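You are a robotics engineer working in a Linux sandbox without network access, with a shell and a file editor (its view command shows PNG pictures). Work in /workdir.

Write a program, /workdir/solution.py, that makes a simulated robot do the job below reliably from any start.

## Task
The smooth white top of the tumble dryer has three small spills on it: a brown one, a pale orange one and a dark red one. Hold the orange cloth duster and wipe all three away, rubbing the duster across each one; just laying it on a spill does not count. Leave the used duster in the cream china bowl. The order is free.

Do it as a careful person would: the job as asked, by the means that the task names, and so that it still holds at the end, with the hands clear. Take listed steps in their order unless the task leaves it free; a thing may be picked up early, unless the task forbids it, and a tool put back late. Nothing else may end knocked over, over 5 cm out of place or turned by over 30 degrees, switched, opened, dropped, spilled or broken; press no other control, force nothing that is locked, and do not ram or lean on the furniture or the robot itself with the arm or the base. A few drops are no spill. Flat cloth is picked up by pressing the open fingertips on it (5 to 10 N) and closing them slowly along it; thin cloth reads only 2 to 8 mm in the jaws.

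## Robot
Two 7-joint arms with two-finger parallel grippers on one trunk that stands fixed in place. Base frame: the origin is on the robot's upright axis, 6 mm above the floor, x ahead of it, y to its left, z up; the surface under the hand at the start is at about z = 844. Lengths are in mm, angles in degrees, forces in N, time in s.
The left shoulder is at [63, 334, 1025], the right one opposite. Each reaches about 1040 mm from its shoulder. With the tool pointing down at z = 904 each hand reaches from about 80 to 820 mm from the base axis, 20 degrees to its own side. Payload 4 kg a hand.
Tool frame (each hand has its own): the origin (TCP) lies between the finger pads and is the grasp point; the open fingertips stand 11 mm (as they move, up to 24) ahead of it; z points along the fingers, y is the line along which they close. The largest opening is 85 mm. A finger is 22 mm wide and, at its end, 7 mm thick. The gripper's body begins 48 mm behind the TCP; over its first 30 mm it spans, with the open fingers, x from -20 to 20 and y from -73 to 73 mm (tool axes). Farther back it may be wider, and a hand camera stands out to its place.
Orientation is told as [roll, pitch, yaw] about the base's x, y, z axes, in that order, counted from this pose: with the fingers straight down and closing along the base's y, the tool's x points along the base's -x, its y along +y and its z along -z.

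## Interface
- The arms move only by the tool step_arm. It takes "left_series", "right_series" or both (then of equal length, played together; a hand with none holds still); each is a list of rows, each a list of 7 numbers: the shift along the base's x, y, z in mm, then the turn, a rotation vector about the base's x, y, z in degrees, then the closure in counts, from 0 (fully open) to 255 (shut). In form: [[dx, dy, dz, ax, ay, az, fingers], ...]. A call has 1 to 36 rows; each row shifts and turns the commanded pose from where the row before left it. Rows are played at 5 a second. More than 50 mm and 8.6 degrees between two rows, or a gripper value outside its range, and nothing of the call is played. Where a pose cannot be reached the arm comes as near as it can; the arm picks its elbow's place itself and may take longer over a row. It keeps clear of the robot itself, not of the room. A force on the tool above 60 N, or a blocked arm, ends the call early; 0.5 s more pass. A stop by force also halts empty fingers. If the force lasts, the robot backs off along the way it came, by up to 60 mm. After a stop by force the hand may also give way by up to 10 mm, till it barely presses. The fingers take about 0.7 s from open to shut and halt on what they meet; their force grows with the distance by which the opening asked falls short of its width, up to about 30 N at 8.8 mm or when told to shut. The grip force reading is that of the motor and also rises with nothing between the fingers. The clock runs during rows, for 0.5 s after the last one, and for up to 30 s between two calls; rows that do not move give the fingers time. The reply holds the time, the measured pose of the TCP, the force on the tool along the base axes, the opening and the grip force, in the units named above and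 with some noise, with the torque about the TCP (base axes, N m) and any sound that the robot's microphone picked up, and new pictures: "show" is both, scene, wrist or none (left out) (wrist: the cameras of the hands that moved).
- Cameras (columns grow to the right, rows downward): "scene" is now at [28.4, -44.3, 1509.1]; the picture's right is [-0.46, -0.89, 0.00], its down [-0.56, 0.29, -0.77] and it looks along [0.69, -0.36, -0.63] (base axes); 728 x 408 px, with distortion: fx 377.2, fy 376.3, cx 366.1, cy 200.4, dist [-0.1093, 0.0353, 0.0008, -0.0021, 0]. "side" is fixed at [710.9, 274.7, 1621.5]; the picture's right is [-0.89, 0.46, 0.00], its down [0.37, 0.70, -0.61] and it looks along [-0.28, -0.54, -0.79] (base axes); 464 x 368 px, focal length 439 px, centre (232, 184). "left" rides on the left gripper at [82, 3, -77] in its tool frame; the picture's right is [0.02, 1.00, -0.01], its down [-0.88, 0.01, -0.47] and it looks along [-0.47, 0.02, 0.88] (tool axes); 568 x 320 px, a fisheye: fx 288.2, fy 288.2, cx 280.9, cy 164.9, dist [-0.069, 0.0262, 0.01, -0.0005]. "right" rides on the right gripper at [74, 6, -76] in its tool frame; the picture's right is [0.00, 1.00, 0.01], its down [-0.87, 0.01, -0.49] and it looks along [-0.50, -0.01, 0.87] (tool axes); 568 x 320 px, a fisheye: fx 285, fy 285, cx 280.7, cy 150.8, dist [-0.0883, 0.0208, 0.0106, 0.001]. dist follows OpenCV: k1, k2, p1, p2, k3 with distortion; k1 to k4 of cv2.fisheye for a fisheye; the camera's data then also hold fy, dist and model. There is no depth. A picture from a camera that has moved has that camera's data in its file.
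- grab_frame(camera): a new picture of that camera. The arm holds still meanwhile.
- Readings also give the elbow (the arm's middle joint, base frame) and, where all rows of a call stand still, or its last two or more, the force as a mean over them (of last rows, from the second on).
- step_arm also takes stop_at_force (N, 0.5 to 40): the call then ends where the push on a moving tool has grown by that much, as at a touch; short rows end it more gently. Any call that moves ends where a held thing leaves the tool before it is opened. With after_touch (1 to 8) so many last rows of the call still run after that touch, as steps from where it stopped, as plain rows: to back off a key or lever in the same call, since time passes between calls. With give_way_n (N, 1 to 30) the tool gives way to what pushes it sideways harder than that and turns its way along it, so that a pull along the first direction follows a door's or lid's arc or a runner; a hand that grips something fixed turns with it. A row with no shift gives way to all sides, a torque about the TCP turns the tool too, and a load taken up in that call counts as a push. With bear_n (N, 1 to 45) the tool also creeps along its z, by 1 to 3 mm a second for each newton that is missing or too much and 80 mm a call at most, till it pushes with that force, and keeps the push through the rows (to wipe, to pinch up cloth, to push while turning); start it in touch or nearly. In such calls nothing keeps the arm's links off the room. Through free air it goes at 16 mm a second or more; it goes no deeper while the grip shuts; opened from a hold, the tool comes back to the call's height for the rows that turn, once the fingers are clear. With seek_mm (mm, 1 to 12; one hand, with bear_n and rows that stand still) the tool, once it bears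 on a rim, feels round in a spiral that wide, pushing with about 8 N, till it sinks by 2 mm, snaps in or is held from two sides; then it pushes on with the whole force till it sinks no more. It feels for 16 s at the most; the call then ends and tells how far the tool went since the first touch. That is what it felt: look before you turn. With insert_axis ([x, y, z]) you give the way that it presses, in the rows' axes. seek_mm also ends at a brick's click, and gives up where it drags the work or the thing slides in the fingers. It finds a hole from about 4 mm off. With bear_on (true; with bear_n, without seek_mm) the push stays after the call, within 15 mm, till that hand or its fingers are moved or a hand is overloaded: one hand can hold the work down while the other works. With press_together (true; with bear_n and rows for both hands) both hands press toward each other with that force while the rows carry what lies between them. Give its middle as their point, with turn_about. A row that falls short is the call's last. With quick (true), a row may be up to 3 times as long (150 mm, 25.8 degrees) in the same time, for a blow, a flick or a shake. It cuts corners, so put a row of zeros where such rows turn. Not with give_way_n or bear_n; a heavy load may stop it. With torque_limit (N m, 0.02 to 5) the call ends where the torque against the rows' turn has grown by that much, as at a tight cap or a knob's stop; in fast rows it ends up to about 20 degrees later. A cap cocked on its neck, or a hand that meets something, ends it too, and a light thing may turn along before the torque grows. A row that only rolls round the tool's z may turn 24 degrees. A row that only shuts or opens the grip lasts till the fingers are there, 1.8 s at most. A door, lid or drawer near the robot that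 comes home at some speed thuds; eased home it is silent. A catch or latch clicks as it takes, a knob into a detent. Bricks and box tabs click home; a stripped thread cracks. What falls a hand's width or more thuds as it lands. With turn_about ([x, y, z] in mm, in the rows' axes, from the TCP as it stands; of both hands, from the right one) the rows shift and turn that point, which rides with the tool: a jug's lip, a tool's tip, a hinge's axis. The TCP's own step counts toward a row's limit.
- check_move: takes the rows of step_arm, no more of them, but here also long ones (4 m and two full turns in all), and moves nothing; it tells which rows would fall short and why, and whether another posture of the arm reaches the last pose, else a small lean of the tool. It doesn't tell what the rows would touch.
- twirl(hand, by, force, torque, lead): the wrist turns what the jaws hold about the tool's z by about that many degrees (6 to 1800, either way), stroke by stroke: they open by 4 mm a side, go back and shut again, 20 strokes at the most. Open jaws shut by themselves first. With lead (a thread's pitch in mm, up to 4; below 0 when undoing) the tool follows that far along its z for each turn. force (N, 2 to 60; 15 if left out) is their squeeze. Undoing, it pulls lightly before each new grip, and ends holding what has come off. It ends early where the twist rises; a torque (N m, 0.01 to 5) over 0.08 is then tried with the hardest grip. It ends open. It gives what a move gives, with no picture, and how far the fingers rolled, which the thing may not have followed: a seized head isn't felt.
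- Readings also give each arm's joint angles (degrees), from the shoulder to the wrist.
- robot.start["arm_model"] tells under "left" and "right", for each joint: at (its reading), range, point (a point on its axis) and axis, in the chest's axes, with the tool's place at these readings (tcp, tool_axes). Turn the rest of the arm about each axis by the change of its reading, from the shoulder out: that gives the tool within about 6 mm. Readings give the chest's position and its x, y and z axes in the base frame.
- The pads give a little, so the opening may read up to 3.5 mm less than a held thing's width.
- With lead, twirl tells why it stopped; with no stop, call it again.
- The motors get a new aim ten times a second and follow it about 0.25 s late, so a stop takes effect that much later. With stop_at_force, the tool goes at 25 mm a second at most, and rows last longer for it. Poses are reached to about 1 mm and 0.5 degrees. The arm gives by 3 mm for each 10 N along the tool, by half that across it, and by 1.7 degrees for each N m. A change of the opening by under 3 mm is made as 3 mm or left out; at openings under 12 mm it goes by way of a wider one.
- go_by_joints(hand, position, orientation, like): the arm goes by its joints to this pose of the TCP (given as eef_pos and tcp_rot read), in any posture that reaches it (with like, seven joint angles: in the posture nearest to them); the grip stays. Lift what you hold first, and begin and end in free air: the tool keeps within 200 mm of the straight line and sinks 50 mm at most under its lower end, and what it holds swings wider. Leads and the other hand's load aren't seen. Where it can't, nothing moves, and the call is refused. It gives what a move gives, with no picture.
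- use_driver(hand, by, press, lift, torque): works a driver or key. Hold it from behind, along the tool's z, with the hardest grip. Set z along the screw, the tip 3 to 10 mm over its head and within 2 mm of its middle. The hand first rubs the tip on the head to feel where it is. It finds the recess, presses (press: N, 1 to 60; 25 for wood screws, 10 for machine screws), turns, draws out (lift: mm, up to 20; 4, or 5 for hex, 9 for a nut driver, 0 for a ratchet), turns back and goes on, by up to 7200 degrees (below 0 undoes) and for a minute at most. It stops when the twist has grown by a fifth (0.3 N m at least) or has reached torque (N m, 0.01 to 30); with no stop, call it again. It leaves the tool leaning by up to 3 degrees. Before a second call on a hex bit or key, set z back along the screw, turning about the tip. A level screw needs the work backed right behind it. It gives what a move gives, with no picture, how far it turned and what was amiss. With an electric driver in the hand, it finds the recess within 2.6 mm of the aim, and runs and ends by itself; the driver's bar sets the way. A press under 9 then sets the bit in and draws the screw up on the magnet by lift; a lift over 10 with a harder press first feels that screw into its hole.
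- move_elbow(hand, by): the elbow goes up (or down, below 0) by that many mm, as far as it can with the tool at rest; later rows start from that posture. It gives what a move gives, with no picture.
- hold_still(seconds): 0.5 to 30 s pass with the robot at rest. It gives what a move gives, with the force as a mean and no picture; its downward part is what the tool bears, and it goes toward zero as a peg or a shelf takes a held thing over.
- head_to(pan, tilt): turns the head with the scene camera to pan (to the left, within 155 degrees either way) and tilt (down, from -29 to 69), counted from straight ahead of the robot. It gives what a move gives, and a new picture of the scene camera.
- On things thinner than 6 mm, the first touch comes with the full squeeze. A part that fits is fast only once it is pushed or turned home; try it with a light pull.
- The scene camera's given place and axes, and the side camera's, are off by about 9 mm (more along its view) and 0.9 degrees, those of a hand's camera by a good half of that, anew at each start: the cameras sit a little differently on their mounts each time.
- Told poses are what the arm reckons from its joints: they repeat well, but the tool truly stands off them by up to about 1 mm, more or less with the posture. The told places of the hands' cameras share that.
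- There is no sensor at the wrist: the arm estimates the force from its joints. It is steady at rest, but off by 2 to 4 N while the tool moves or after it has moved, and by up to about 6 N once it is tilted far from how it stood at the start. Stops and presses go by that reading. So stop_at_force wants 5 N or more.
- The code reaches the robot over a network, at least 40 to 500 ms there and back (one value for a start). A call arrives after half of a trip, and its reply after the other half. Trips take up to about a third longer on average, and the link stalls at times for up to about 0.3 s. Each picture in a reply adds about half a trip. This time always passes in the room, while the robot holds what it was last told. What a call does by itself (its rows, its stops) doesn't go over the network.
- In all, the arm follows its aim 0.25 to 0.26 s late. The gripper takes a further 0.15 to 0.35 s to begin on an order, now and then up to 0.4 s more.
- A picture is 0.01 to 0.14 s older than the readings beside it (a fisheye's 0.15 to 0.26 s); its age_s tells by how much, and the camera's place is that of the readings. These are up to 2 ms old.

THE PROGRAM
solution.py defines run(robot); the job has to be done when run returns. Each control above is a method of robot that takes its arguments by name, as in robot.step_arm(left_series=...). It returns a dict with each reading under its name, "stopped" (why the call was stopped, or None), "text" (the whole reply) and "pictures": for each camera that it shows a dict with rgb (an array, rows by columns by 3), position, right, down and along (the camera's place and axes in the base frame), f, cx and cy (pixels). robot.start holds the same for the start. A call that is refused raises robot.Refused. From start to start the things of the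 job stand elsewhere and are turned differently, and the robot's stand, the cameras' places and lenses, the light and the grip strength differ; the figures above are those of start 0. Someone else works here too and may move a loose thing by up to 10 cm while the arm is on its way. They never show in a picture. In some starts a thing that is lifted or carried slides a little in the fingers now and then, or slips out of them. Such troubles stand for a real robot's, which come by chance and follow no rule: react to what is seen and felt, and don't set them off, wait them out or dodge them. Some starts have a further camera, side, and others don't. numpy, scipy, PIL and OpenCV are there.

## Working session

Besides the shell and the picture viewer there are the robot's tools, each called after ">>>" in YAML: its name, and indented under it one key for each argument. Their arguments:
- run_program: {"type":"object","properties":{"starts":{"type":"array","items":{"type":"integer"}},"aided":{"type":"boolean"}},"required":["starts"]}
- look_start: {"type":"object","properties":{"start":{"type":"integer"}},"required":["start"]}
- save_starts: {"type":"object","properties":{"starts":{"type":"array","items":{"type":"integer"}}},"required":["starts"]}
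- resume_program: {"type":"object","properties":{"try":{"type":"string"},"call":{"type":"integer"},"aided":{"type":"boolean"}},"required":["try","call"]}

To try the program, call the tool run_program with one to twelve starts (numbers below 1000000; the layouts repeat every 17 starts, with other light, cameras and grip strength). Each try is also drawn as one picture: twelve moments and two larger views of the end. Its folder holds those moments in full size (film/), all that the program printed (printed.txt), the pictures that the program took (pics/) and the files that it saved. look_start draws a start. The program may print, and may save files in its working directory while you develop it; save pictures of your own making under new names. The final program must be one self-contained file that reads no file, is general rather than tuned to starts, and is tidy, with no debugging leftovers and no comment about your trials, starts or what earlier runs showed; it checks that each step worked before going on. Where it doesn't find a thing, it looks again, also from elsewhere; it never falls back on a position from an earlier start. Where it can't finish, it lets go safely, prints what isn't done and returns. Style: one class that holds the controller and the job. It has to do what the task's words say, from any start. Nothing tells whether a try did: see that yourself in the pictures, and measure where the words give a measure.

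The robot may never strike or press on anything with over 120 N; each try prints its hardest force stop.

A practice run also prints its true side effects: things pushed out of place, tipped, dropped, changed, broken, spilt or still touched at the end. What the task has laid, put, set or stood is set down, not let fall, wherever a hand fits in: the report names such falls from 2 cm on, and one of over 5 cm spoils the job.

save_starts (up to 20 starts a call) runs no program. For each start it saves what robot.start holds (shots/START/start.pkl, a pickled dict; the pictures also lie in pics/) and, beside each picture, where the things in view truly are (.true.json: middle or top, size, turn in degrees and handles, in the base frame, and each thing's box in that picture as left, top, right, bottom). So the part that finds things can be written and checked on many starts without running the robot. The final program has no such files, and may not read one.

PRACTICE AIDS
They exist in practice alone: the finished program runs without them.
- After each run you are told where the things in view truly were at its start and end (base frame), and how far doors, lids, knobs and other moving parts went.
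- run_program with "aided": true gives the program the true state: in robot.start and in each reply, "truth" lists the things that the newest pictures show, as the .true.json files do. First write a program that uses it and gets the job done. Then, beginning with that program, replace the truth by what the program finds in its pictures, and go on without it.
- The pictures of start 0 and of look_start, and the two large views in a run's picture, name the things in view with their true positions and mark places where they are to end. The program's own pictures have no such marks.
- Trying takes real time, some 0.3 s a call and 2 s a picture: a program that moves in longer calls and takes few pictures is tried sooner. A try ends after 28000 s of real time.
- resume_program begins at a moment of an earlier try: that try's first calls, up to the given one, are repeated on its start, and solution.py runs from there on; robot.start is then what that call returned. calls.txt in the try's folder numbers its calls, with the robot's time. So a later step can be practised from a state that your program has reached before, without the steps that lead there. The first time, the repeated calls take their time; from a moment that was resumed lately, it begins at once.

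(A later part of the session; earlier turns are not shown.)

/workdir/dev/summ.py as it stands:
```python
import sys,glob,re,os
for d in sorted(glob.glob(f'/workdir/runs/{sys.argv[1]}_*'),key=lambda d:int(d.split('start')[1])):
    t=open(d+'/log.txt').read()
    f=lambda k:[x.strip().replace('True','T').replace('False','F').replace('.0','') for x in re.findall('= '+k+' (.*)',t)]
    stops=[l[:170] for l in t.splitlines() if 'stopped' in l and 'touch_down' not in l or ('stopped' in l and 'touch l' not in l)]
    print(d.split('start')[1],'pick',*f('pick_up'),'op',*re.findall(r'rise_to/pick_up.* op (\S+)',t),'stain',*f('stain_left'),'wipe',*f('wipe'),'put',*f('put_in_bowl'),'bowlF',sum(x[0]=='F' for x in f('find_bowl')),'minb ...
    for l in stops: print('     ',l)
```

>>> run_program:
  starts: [17,18,19,20,21,28]
  aided: true

```text
start 17: the program ran to its end; ended at 139 s after 59 calls; force stops 0; side effects: none; picture: runs/007_start17/film.png
truly, at the start (base frame, mm): dusting cloth middle [573.0, -497.0, 845.0], its own corners [[489.0, -400.0, 845.0], [476.0, -577.0, 845.0], [653.0, -592.0, 845.0], [666.0, -415.0, 845.0]], 100% lying open; china bowl middle [744.0, -60.0, 879.0], turned 163.0 degrees; bottom left hardware drawers hardware drawer middle [198.0, -569.0, 1173.0], slid to 0.0 (shut 0.0, open 125.0); third left hardware drawers hardware drawer middle [198.0, -569.0, 1246.0], slid to 0.0 (shut 0.0, open 125.0); nail brush middle [723.0, -326.0, 861.0], turned -134.0 degrees; second left hardware drawers hardware drawer middle [198.0, -569.0, 1319.0], slid to 0.0 (shut 0.0, open 125.0); tumble dryer program dial middle [262.0, -297.0, 770.0], turned to 0.0 degrees (shut 0.0, open 315.0); bottom second hardware drawers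 hardware drawer middle [101.0, -571.0, 1173.0], slid to 0.0 (shut 0.0, open 125.0); third second hardware drawers hardware drawer middle [101.0, -571.0, 1246.0], slid to 0.0 (shut 0.0, open 125.0); tumble dryer water tank middle [340.0, -112.0, 762.0], slid to 0.0 (shut 0.0, open 200.0)
truly, at the end (base frame, mm): dusting cloth middle [729.0, -65.0, 860.0], its own corners [[713.0, -95.0, 849.0], [744.0, -114.0, 857.0], [761.0, -21.0, 849.0], [740.0, -42.0, 849.0]], 23% lying open; china bowl middle [744.0, -60.0, 879.0], turned 163.0 degrees; nail brush middle [723.0, -326.0, 861.0], turned -134.0 degrees; bottom left hardware drawers hardware drawer middle [198.0, -569.0, 1173.0], slid to 0.0 (shut 0.0, open 125.0); third left hardware drawers hardware drawer middle [198.0, -569.0, 1246.0], slid to 0.0 (shut 0.0, open 125.0); tumble dryer program dial middle [262.0, -297.0, 770.0], turned to 0.0 degrees (shut 0.0, open 315.0); tumble dryer water tank middle [340.0, -112.0, 762.0], slid to 0.0 (shut 0.0, open 200.0); second left hardware drawers hardware drawer middle [198.0, -569.0, 1319.0], slid to 0.0 (shut 0.0, open 125.0)
truly, parts that move: bottom left hardware drawers hardware drawer slides from 0 (shut) to 125 (open) mm: 0 at the start, 0 to 0 on the way, 0 at the end; third left hardware drawers hardware drawer slides from 0 (shut) to 125 (open) mm: 0 at the start, 0 to 0 on the way, 0 at the end; second left hardware drawers hardware drawer slides from 0 (shut) to 125 (open) mm: 0 at the start, 0 to 0 on the way, 0 at the end; tumble dryer program dial turns from 0 (shut) to 315 (open) degrees: 0 at the start, 0 to 0 on the way, 0 at the end; bottom second hardware drawers hardware drawer slides from 0 (shut) to 125 (open) mm: 0 at the start, 0 to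 0 on the way, 0 at the end; third second hardware drawers hardware drawer slides from 0 (shut) to 125 (open) mm: 0 at the start, 0 to 0 on the way, 0 at the end; tumble dryer water tank slides from 0 (shut) to 200 (open) mm: 0 at the start, 0 to 0 on the way, 0 at the end; top left hardware drawers hardware drawer slides from 0 (shut) to 125 (open) mm: 0 at the start, 0 to 0 on the way, 0 at the end
MODE lay

start 18: the program ran to its end; ended at 180 s after 98 calls; force stops 0; side effects: none; picture: runs/007_start18/film.png
truly, at the start (base frame, mm): dusting cloth middle [583.0, -528.0, 853.0], its own corners [[494.0, -435.0, 853.0], [490.0, -612.0, 853.0], [667.0, -618.0, 853.0], [671.0, -441.0, 853.0]], 100% lying open; china bowl middle [632.0, -97.0, 886.0], turned -22.0 degrees; bottom left hardware drawers hardware drawer middle [212.0, -620.0, 1181.0], slid to 0.0 (shut 0.0, open 125.0); third left hardware drawers hardware drawer middle [212.0, -620.0, 1254.0], slid to 0.0 (shut 0.0, open 125.0); second left hardware drawers hardware drawer middle [212.0, -620.0, 1327.0], slid to 0.0 (shut 0.0, open 125.0); bottom second hardware drawers hardware drawer middle [115.0, -627.0, 1181.0], slid to 0.0 (shut 0.0, open 125.0); third second hardware drawers hardware drawer middle [115.0, -627.0, 1254.0], slid to 0.0 (shut 0.0, open 125.0); second second hardware drawers hardware drawer middle [115.0, -627.0, 1327.0], slid to 0.0 (shut 0.0, open 125.0); bottom third hardware drawers hardware drawer middle [19.0, -635.0, 1181.0], slid to 0.0 (shut 0.0, open 125.0); tumble dryer program dial middle [261.0, -345.0, 778.0], turned to 0.0 degrees (shut 0.0, open 315.0); third third hardware drawers hardware drawer middle [19.0, -635.0, 1254.0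], slid to 0.0 (shut 0.0, open 125.0); tumble dryer water tank middle [329.0, -156.0, 770.0], slid to 0.0 (shut 0.0, open 200.0); second third hardware drawers hardware drawer middle [19.0, -635.0, 1327.0], slid to 0.0 (shut 0.0, open 125.0)
truly, at the end (base frame, mm): dusting cloth middle [620.0, -121.0, 875.0], its own corners [[613.0, -158.0, 883.0], [614.0, -150.0, 868.0], [636.0, -97.0, 862.0], [657.0, -121.0, 857.0]], 18% lying open; china bowl middle [632.0, -100.0, 886.0], turned -23.0 degrees; nail brush middle [721.0, -337.0, 869.0], turned -54.0 degrees; bottom left hardware drawers hardware drawer middle [212.0, -620.0, 1181.0], slid to 0.0 (shut 0.0, open 125.0); third left hardware drawers hardware drawer middle [212.0, -620.0, 1254.0], slid to 0.0 (shut 0.0, open 125.0); tumble dryer program dial middle [261.0, -345.0, 778.0], turned to 0.0 degrees (shut 0.0, open 315.0); tumble dryer water tank middle [329.0, -156.0, 770.0], slid to 0.0 (shut 0.0, open 200.0)
truly, parts that move: bottom left hardware drawers hardware drawer slides from 0 (shut) to 125 (open) mm: 0 at the start, 0 to 0 on the way, 0 at the end; third left hardware drawers hardware drawer slides from 0 (shut) to 125 (open) mm: 0 at the start, 0 to 0 on the way, 0 at the end; second left hardware drawers hardware drawer slides from 0 (shut) to 125 (open) mm: 0 at the start, 0 to 0 on the way, 0 at the end; bottom second hardware drawers hardware drawer slides from 0 (shut) to 125 (open) mm: 0 at the start, 0 to 0 on the way, 0 at the end; third second hardware drawers hardware drawer slides from 0 (shut) to 125 (open) mm: 0 at the start, 0 to 0 on the way, 0 at the end; second second hardware drawers hardware drawer slides from 0 (shut) to 125 (open) mm: 0 at the start, 0 to 0 on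 the way, 0 at the end; bottom third hardware drawers hardware drawer slides from 0 (shut) to 125 (open) mm: 0 at the start, 0 to 0 on the way, 0 at the end; tumble dryer program dial turns from 0 (shut) to 315 (open) degrees: 0 at the start, 0 to 0 on the way, 0 at the end
MODE at 60

start 19: the program ran to its end; ended at 141 s after 76 calls; force stops 0; side effects: none; picture: runs/007_start19/film.png
truly, at the start (base frame, mm): dusting cloth middle [524.0, -519.0, 845.0], its own corners [[448.0, -414.0, 845.0], [419.0, -589.0, 845.0], [594.0, -619.0, 845.0], [623.0, -445.0, 845.0]], 100% lying open; china bowl middle [716.0, -203.0, 878.0], turned 12.0 degrees; bottom left hardware drawers hardware drawer middle [143.0, -557.0, 1173.0], slid to 0.0 (shut 0.0, open 125.0); third left hardware drawers hardware drawer middle [143.0, -557.0, 1246.0], slid to 0.0 (shut 0.0, open 125.0); nail brush middle [680.0, -369.0, 861.0], turned -61.0 degrees; second left hardware drawers hardware drawer middle [143.0, -557.0, 1319.0], slid to 0.0 (shut 0.0, open 125.0); bottom second hardware drawers hardware drawer middle [47.0, -551.0, 1173.0], slid to 0.0 (shut 0.0, open 125.0); tumble dryer water tank middle [325.0, -114.0, 763.0], slid to 0.0 (shut 0.0, open 200.0); third second hardware drawers hardware drawer middle [47.0, -551.0, 1246.0], slid to 0.0 (shut 0.0, open 125.0); top left hardware drawers hardware drawer middle [143.0, -557.0, 1392.0], slid to 0.0 (shut 0.0, open 125.0); tumble dryer program dial middle [231.0, -292.0, 771.0], turned to 0.0 degrees (shut 0.0, open 315.0); second second hardware drawers hardware drawer middle [47.0, -551.0, 1319.0], slid to 0.0 (shut 0.0, open 125.0)
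truly, at the end (base frame, mm): dusting cloth middle [711.0, -204.0, 862.0], its own corners [[715.0, -260.0, 863.0], [726.0, -260.0, 865.0], [724.0, -161.0, 849.0], [748.0, -182.0, 849.0]], 25% lying open; china bowl middle [716.0, -203.0, 878.0], turned 12.0 degrees; nail brush middle [680.0, -369.0, 861.0], turned -61.0 degrees; bottom left hardware drawers hardware drawer middle [143.0, -557.0, 1173.0], slid to 0.0 (shut 0.0, open 125.0); third left hardware drawers hardware drawer middle [143.0, -557.0, 1246.0], slid to 0.0 (shut 0.0, open 125.0); tumble dryer program dial middle [231.0, -292.0, 771.0], turned to 0.0 degrees (shut 0.0, open 315.0); tumble dryer water tank middle [325.0, -114.0, 763.0], slid to 0.0 (shut 0.0, open 200.0)
truly, parts that move: bottom left hardware drawers hardware drawer slides from 0 (shut) to 125 (open) mm: 0 at the start, 0 to 0 on the way, 0 at the end; third left hardware drawers hardware drawer slides from 0 (shut) to 125 (open) mm: 0 at the start, 0 to 0 on the way, 0 at the end; second left hardware drawers hardware drawer slides from 0 (shut) to 125 (open) mm: 0 at the start, 0 to 0 on the way, 0 at the end; bottom second hardware drawers hardware drawer slides from 0 (shut) to 125 (open) mm: 0 at the start, 0 to 0 on the way, 0 at the end; tumble dryer water tank slides from 0 (shut) to 200 (open) mm: 0 at the start, 0 to 0 on the way, 0 at the end; third second hardware drawers hardware drawer slides from 0 (shut) to 125 (open) mm: 0 at the start, 0 to 0 on the way, 0 at the end; top left hardware drawers hardware drawer slides from 0 (shut) to 125 (open) mm: 0 at the start, 0 to 0 on the way, 0 at the end; tumble dryer program dial turns from 0 (shut) to 315 (open) degrees: 0 at the start, 0 to 0 on the way, 0 at the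 end
MODE at 110

start 20: the program ran to its end; ended at 155 s after 77 calls; force stops 0; side effects: none; picture: runs/007_start20/film.png
truly, at the start (base frame, mm): dusting cloth middle [544.0, -496.0, 844.0], its own corners [[465.0, -394.0, 844.0], [443.0, -570.0, 844.0], [619.0, -594.0, 844.0], [641.0, -418.0, 844.0]], 100% lying open; china bowl middle [732.0, -134.0, 877.0], turned 8.0 degrees; nail brush middle [725.0, -388.0, 861.0], turned -44.0 degrees; bottom left hardware drawers hardware drawer middle [166.0, -548.0, 1172.0], slid to 0.0 (shut 0.0, open 125.0); third left hardware drawers hardware drawer middle [166.0, -548.0, 1245.0], slid to 0.0 (shut 0.0, open 125.0); tumble dryer water tank middle [330.0, -99.0, 762.0], slid to 0.0 (shut 0.0, open 200.0)
truly, at the end (base frame, mm): dusting cloth middle [725.0, -124.0, 863.0], its own corners [[721.0, -92.0, 850.0], [675.0, -150.0, 865.0], [778.0, -114.0, 865.0], [772.0, -111.0, 855.0]], 26% lying open; china bowl middle [729.0, -134.0, 877.0], turned 7.0 degrees; bottom left hardware drawers hardware drawer middle [166.0, -548.0, 1172.0], slid to 0.0 (shut 0.0, open 125.0); third left hardware drawers hardware drawer middle [166.0, -548.0, 1245.0], slid to 0.0 (shut 0.0, open 125.0); tumble dryer program dial middle [243.0, -281.0, 770.0], turned to 0.0 degrees (shut 0.0, open 315.0); nail brush middle [725.0, -388.0, 861.0], turned -44.0 degrees; tumble dryer water tank middle [330.0, -99.0, 762.0], slid to 0.0 (shut 0.0, open 200.0); tumble dryer power button middle [247.0, -436.0, 754.0], slid to -0.0 (shut 0.0, open 2.0)
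truly, parts that move: bottom left hardware drawers hardware drawer slides from 0 (shut) to 125 (open) mm: 0 at the start, 0 to 0 on the way, 0 at the end; third left hardware drawers hardware drawer slides from 0 (shut) to 125 (open) mm: 0 at the start, 0 to 0 on the way, 0 at the end; tumble dryer water tank slides from 0 (shut) to 200 (open) mm: 0 at the start, 0 to 0 on the way, 0 at the end; tumble dryer start button slides from 0 (shut) to 2 (open) mm: -0 at the start, -0 to -0 on the way, -0 at the end; tumble dryer power button slides from 0 (shut) to 2 (open) mm: -0 at the start, -0 to -0 on the way, -0 at the end; tumble dryer program dial turns from 0 (shut) to 315 (open) degrees: 0 at the start, 0 to 0 on the way, 0 at the end; second left hardware drawers hardware drawer slides from 0 (shut) to 125 (open) mm: 0 at the start, 0 to 0 on the way, 0 at the end; tumble dryer drum turns from 0 (shut) to 120 (open) degrees: 0 at the start, 0 to 0 on the way, 0 at the end
MODE dropspill

start 21: the program ran to its end; ended at 166 s after 77 calls; force stops 0; side effects: none; picture: runs/007_start21/film.png
truly, at the start (base frame, mm): dusting cloth middle [529.0, -582.0, 853.0], its own corners [[449.0, -482.0, 853.0], [428.0, -658.0, 853.0], [604.0, -680.0, 853.0], [625.0, -504.0, 853.0]], 100% lying open; china bowl middle [675.0, -189.0, 887.0], turned -2.0 degrees; bottom left hardware drawers hardware drawer middle [151.0, -639.0, 1181.0], slid to 0.0 (shut 0.0, open 125.0); nail brush middle [683.0, -476.0, 869.0], turned -114.0 degrees; third left hardware drawers hardware drawer middle [151.0, -639.0, 1254.0], slid to 0.0 (shut 0.0, open 125.0); second left hardware drawers hardware drawer middle [151.0, -639.0, 1327.0], slid to 0.0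 (shut 0.0, open 125.0); bottom second hardware drawers hardware drawer middle [54.0, -638.0, 1181.0], slid to 0.0 (shut 0.0, open 125.0); tumble dryer program dial middle [225.0, -370.0, 778.0], turned to 0.0 degrees (shut 0.0, open 315.0); third second hardware drawers hardware drawer middle [54.0, -638.0, 1254.0], slid to 0.0 (shut 0.0, open 125.0); top left hardware drawers hardware drawer middle [151.0, -639.0, 1400.0], slid to 0.0 (shut 0.0, open 125.0)
truly, at the end (base frame, mm): dusting cloth middle [664.0, -200.0, 873.0], its own corners [[663.0, -259.0, 913.0], [662.0, -233.0, 857.0], [734.0, -196.0, 872.0], [671.0, -176.0, 857.0]], 34% lying open; china bowl middle [675.0, -189.0, 887.0], turned -2.0 degrees; nail brush middle [683.0, -476.0, 869.0], turned -114.0 degrees; bottom left hardware drawers hardware drawer middle [151.0, -639.0, 1181.0], slid to 0.0 (shut 0.0, open 125.0); third left hardware drawers hardware drawer middle [151.0, -639.0, 1254.0], slid to 0.0 (shut 0.0, open 125.0); tumble dryer program dial middle [225.0, -370.0, 778.0], turned to 0.0 degrees (shut 0.0, open 315.0); tumble dryer water tank middle [311.0, -188.0, 770.0], slid to 0.0 (shut 0.0, open 200.0); second left hardware drawers hardware drawer middle [151.0, -639.0, 1327.0], slid to 0.0 (shut 0.0, open 125.0)
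truly, parts that move: bottom left hardware drawers hardware drawer slides from 0 (shut) to 125 (open) mm: 0 at the start, 0 to 0 on the way, 0 at the end; third left hardware drawers hardware drawer slides from 0 (shut) to 125 (open) mm: 0 at the start, 0 to 0 on the way, 0 at the end; second left hardware drawers hardware drawer slides from 0 (shut) to 125 (open) mm: 0 at the start, 0 to 0 on the way, 0 at the end; bottom second hardware drawers hardware drawer slides from 0 (shut) to 125 (open) mm: 0 at the start, 0 to 0 on the way, 0 at the end; tumble dryer program dial turns from 0 (shut) to 315 (open) degrees: 0 at the start, 0 to 0 on the way, 0 at the end; third second hardware drawers hardware drawer slides from 0 (shut) to 125 (open) mm: 0 at the start, 0 to 0 on the way, 0 at the end; top left hardware drawers hardware drawer slides from 0 (shut) to 125 (open) mm: 0 at the start, 0 to 0 on the way, 0 at the end; tumble dryer water tank slides from 0 (shut) to 200 (open) mm: 0 at the start, 0 to 0 on the way, 0 at the end
MODE at 35

start 28: the program ran to its end; ended at 175 s after 81 calls; force stops 0; side effects: none; picture: runs/007_start28/film.png
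truly, at the start (base frame, mm): dusting cloth middle [596.0, -440.0, 841.0], its own corners [[505.0, -348.0, 841.0], [503.0, -526.0, 841.0], [681.0, -529.0, 841.0], [683.0, -351.0, 841.0]], 100% lying open; china bowl middle [766.0, -51.0, 878.0], turned -162.0 degrees; bottom left hardware drawers hardware drawer middle [226.0, -537.0, 1169.0], slid to 0.0 (shut 0.0, open 125.0); third left hardware drawers hardware drawer middle [226.0, -537.0, 1242.0], slid to 0.0 (shut 0.0, open 125.0); second left hardware drawers hardware drawer middle [226.0, -537.0, 1315.0], slid to 0.0 (shut 0.0, open 125.0); bottom second hardware drawers hardware drawer middle [129.0, -545.0, 1169.0], slid to 0.0 (shut 0.0, open 125.0); third second hardware drawers hardware drawer middle [129.0, -545.0, 1242.0], slid to 0.0 (shut 0.0, open 125.0); top left hardware drawers hardware drawer middle [226.0, -537.0, 1388.0], slid to 0.0 (shut 0.0, open 125.0); tumble dryer water tank middle [337.0, -71.0, 759.0], slid to 0.0 (shut 0.0, open 200.0); tumble dryer power button middle [293.0, -415.0, 751.0], slid to -0.0 (shut 0.0, open 2.0); top second hardware drawers hardware drawer middle [129.0, -545.0, 1388.0], slid to 0.0 (shut 0.0, open 125.0); nail brush middle [779.0, -294.0, 857.0], turned -45.0 degrees; bottom third hardware drawers hardware drawer middle [33.0, -554.0, 1169.0], slid to 0.0 (shut 0.0, open 125.0); tumble dryer program dial middle [271.0, -261.0, 767.0], turned to 0.0 degrees (shut 0.0, open 315.0); third third hardware drawers hardware drawer middle [33.0, -554.0, 1242.0], slid to 0.0 (shut 0.0, open 125.0)
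truly, at the end (base frame, mm): dusting cloth middle [778.0, -86.0, 861.0], its own corners [[750.0, -69.0, 845.0], [773.0, -92.0, 845.0], [778.0, -92.0, 866.0], [812.0, -85.0, 845.0]], 21% lying open; china bowl middle [774.0, -67.0, 878.0], turned -156.0 degrees; bottom left hardware drawers hardware drawer middle [226.0, -537.0, 1169.0], slid to 0.0 (shut 0.0, open 125.0); third left hardware drawers hardware drawer middle [226.0, -537.0, 1242.0], slid to 0.0 (shut 0.0, open 125.0); tumble dryer program dial middle [271.0, -261.0, 767.0], turned to 0.0 degrees (shut 0.0, open 315.0); nail brush middle [779.0, -294.0, 857.0], turned -45.0 degrees; second left hardware drawers hardware drawer middle [226.0, -537.0, 1315.0], slid to 0.0 (shut 0.0, open 125.0); tumble dryer water tank middle [337.0, -71.0, 759.0], slid to 0.0 (shut 0.0, open 200.0); bottom second hardware drawers hardware drawer middle [129.0, -545.0, 1169.0], slid to 0.0 (shut 0.0, open 125.0)
truly, parts that move: bottom left hardware drawers hardware drawer slides from 0 (shut) to 125 (open) mm: 0 at the start, 0 to 0 on the way, 0 at the end; third left hardware drawers hardware drawer slides from 0 (shut) to 125 (open) mm: 0 at the start, 0 to 0 on the way, 0 at the end; second left hardware drawers hardware drawer slides from 0 (shut) to 125 (open) mm: 0 at the start, 0 to 0 on the way, 0 at the end; bottom second hardware drawers hardware drawer slides from 0 (shut) to 125 (open) mm: 0 at the start, 0 to 0 on the way, 0 at the end; third second hardware drawers hardware drawer slides from 0 (shut) to 125 (open) mm: 0 at the start, 0 to 0 on the way, 0 at the end; top left hardware drawers hardware drawer slides from 0 (shut) to 125 (open) mm: 0 at the start, 0 to 0 on the way, 0 at the end; tumble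 dryer water tank slides from 0 (shut) to 200 (open) mm: 0 at the start, 0 to 0 on the way, 0 at the end; tumble dryer power button slides from 0 (shut) to 2 (open) mm: -0 at the start, -0 to -0 on the way, -0 at the end
MODE at 0
```

```bash
cd /workdir; python3 dev/summ.py $(ls runs | tail -1 | cut -c1-3)
```

```text
17 pick T op 2.0 stain 0 0 0 wipe T put T bowlF 0 minbowl 57.0 MODE lay
18 pick T T op 1.9 3.5 stain 0 0 0 wipe T T put F T bowlF 0 minbowl 51.0 MODE at 60
      164 reach/put_in_bowl tips [634, -101, 26] [0, 0, 38] F [1, 0, 5] op 3.5 el [333, -156, 1293] stopped in row 20 (right hand): touch li
19 pick T T op 2.0 5.3 stain 0 0 0 wipe T T put F T bowlF 0 minbowl 57.0 MODE at 110
20 pick T T op 2.4 7.1 stain 0 0 0 wipe T put T bowlF 0 minbowl 61.0 MODE dropspill
21 pick T T op 3.2 4.1 stain 0 0 0 wipe T T put F T bowlF 0 minbowl 57.0 MODE at 35
      126 pinch/pick_up tips [692, -198, 8] [0, -1, 22] F [0, 0, 2] op 18.0 el [382, -203, 1263] stopped in row 12 (right hand): the held thing left the tool; the commanded pos
28 pick T T op 2.9 4.5 stain 0 0 0 wipe T T put F T bowlF 0 minbowl 57.0 MODE at 0
```

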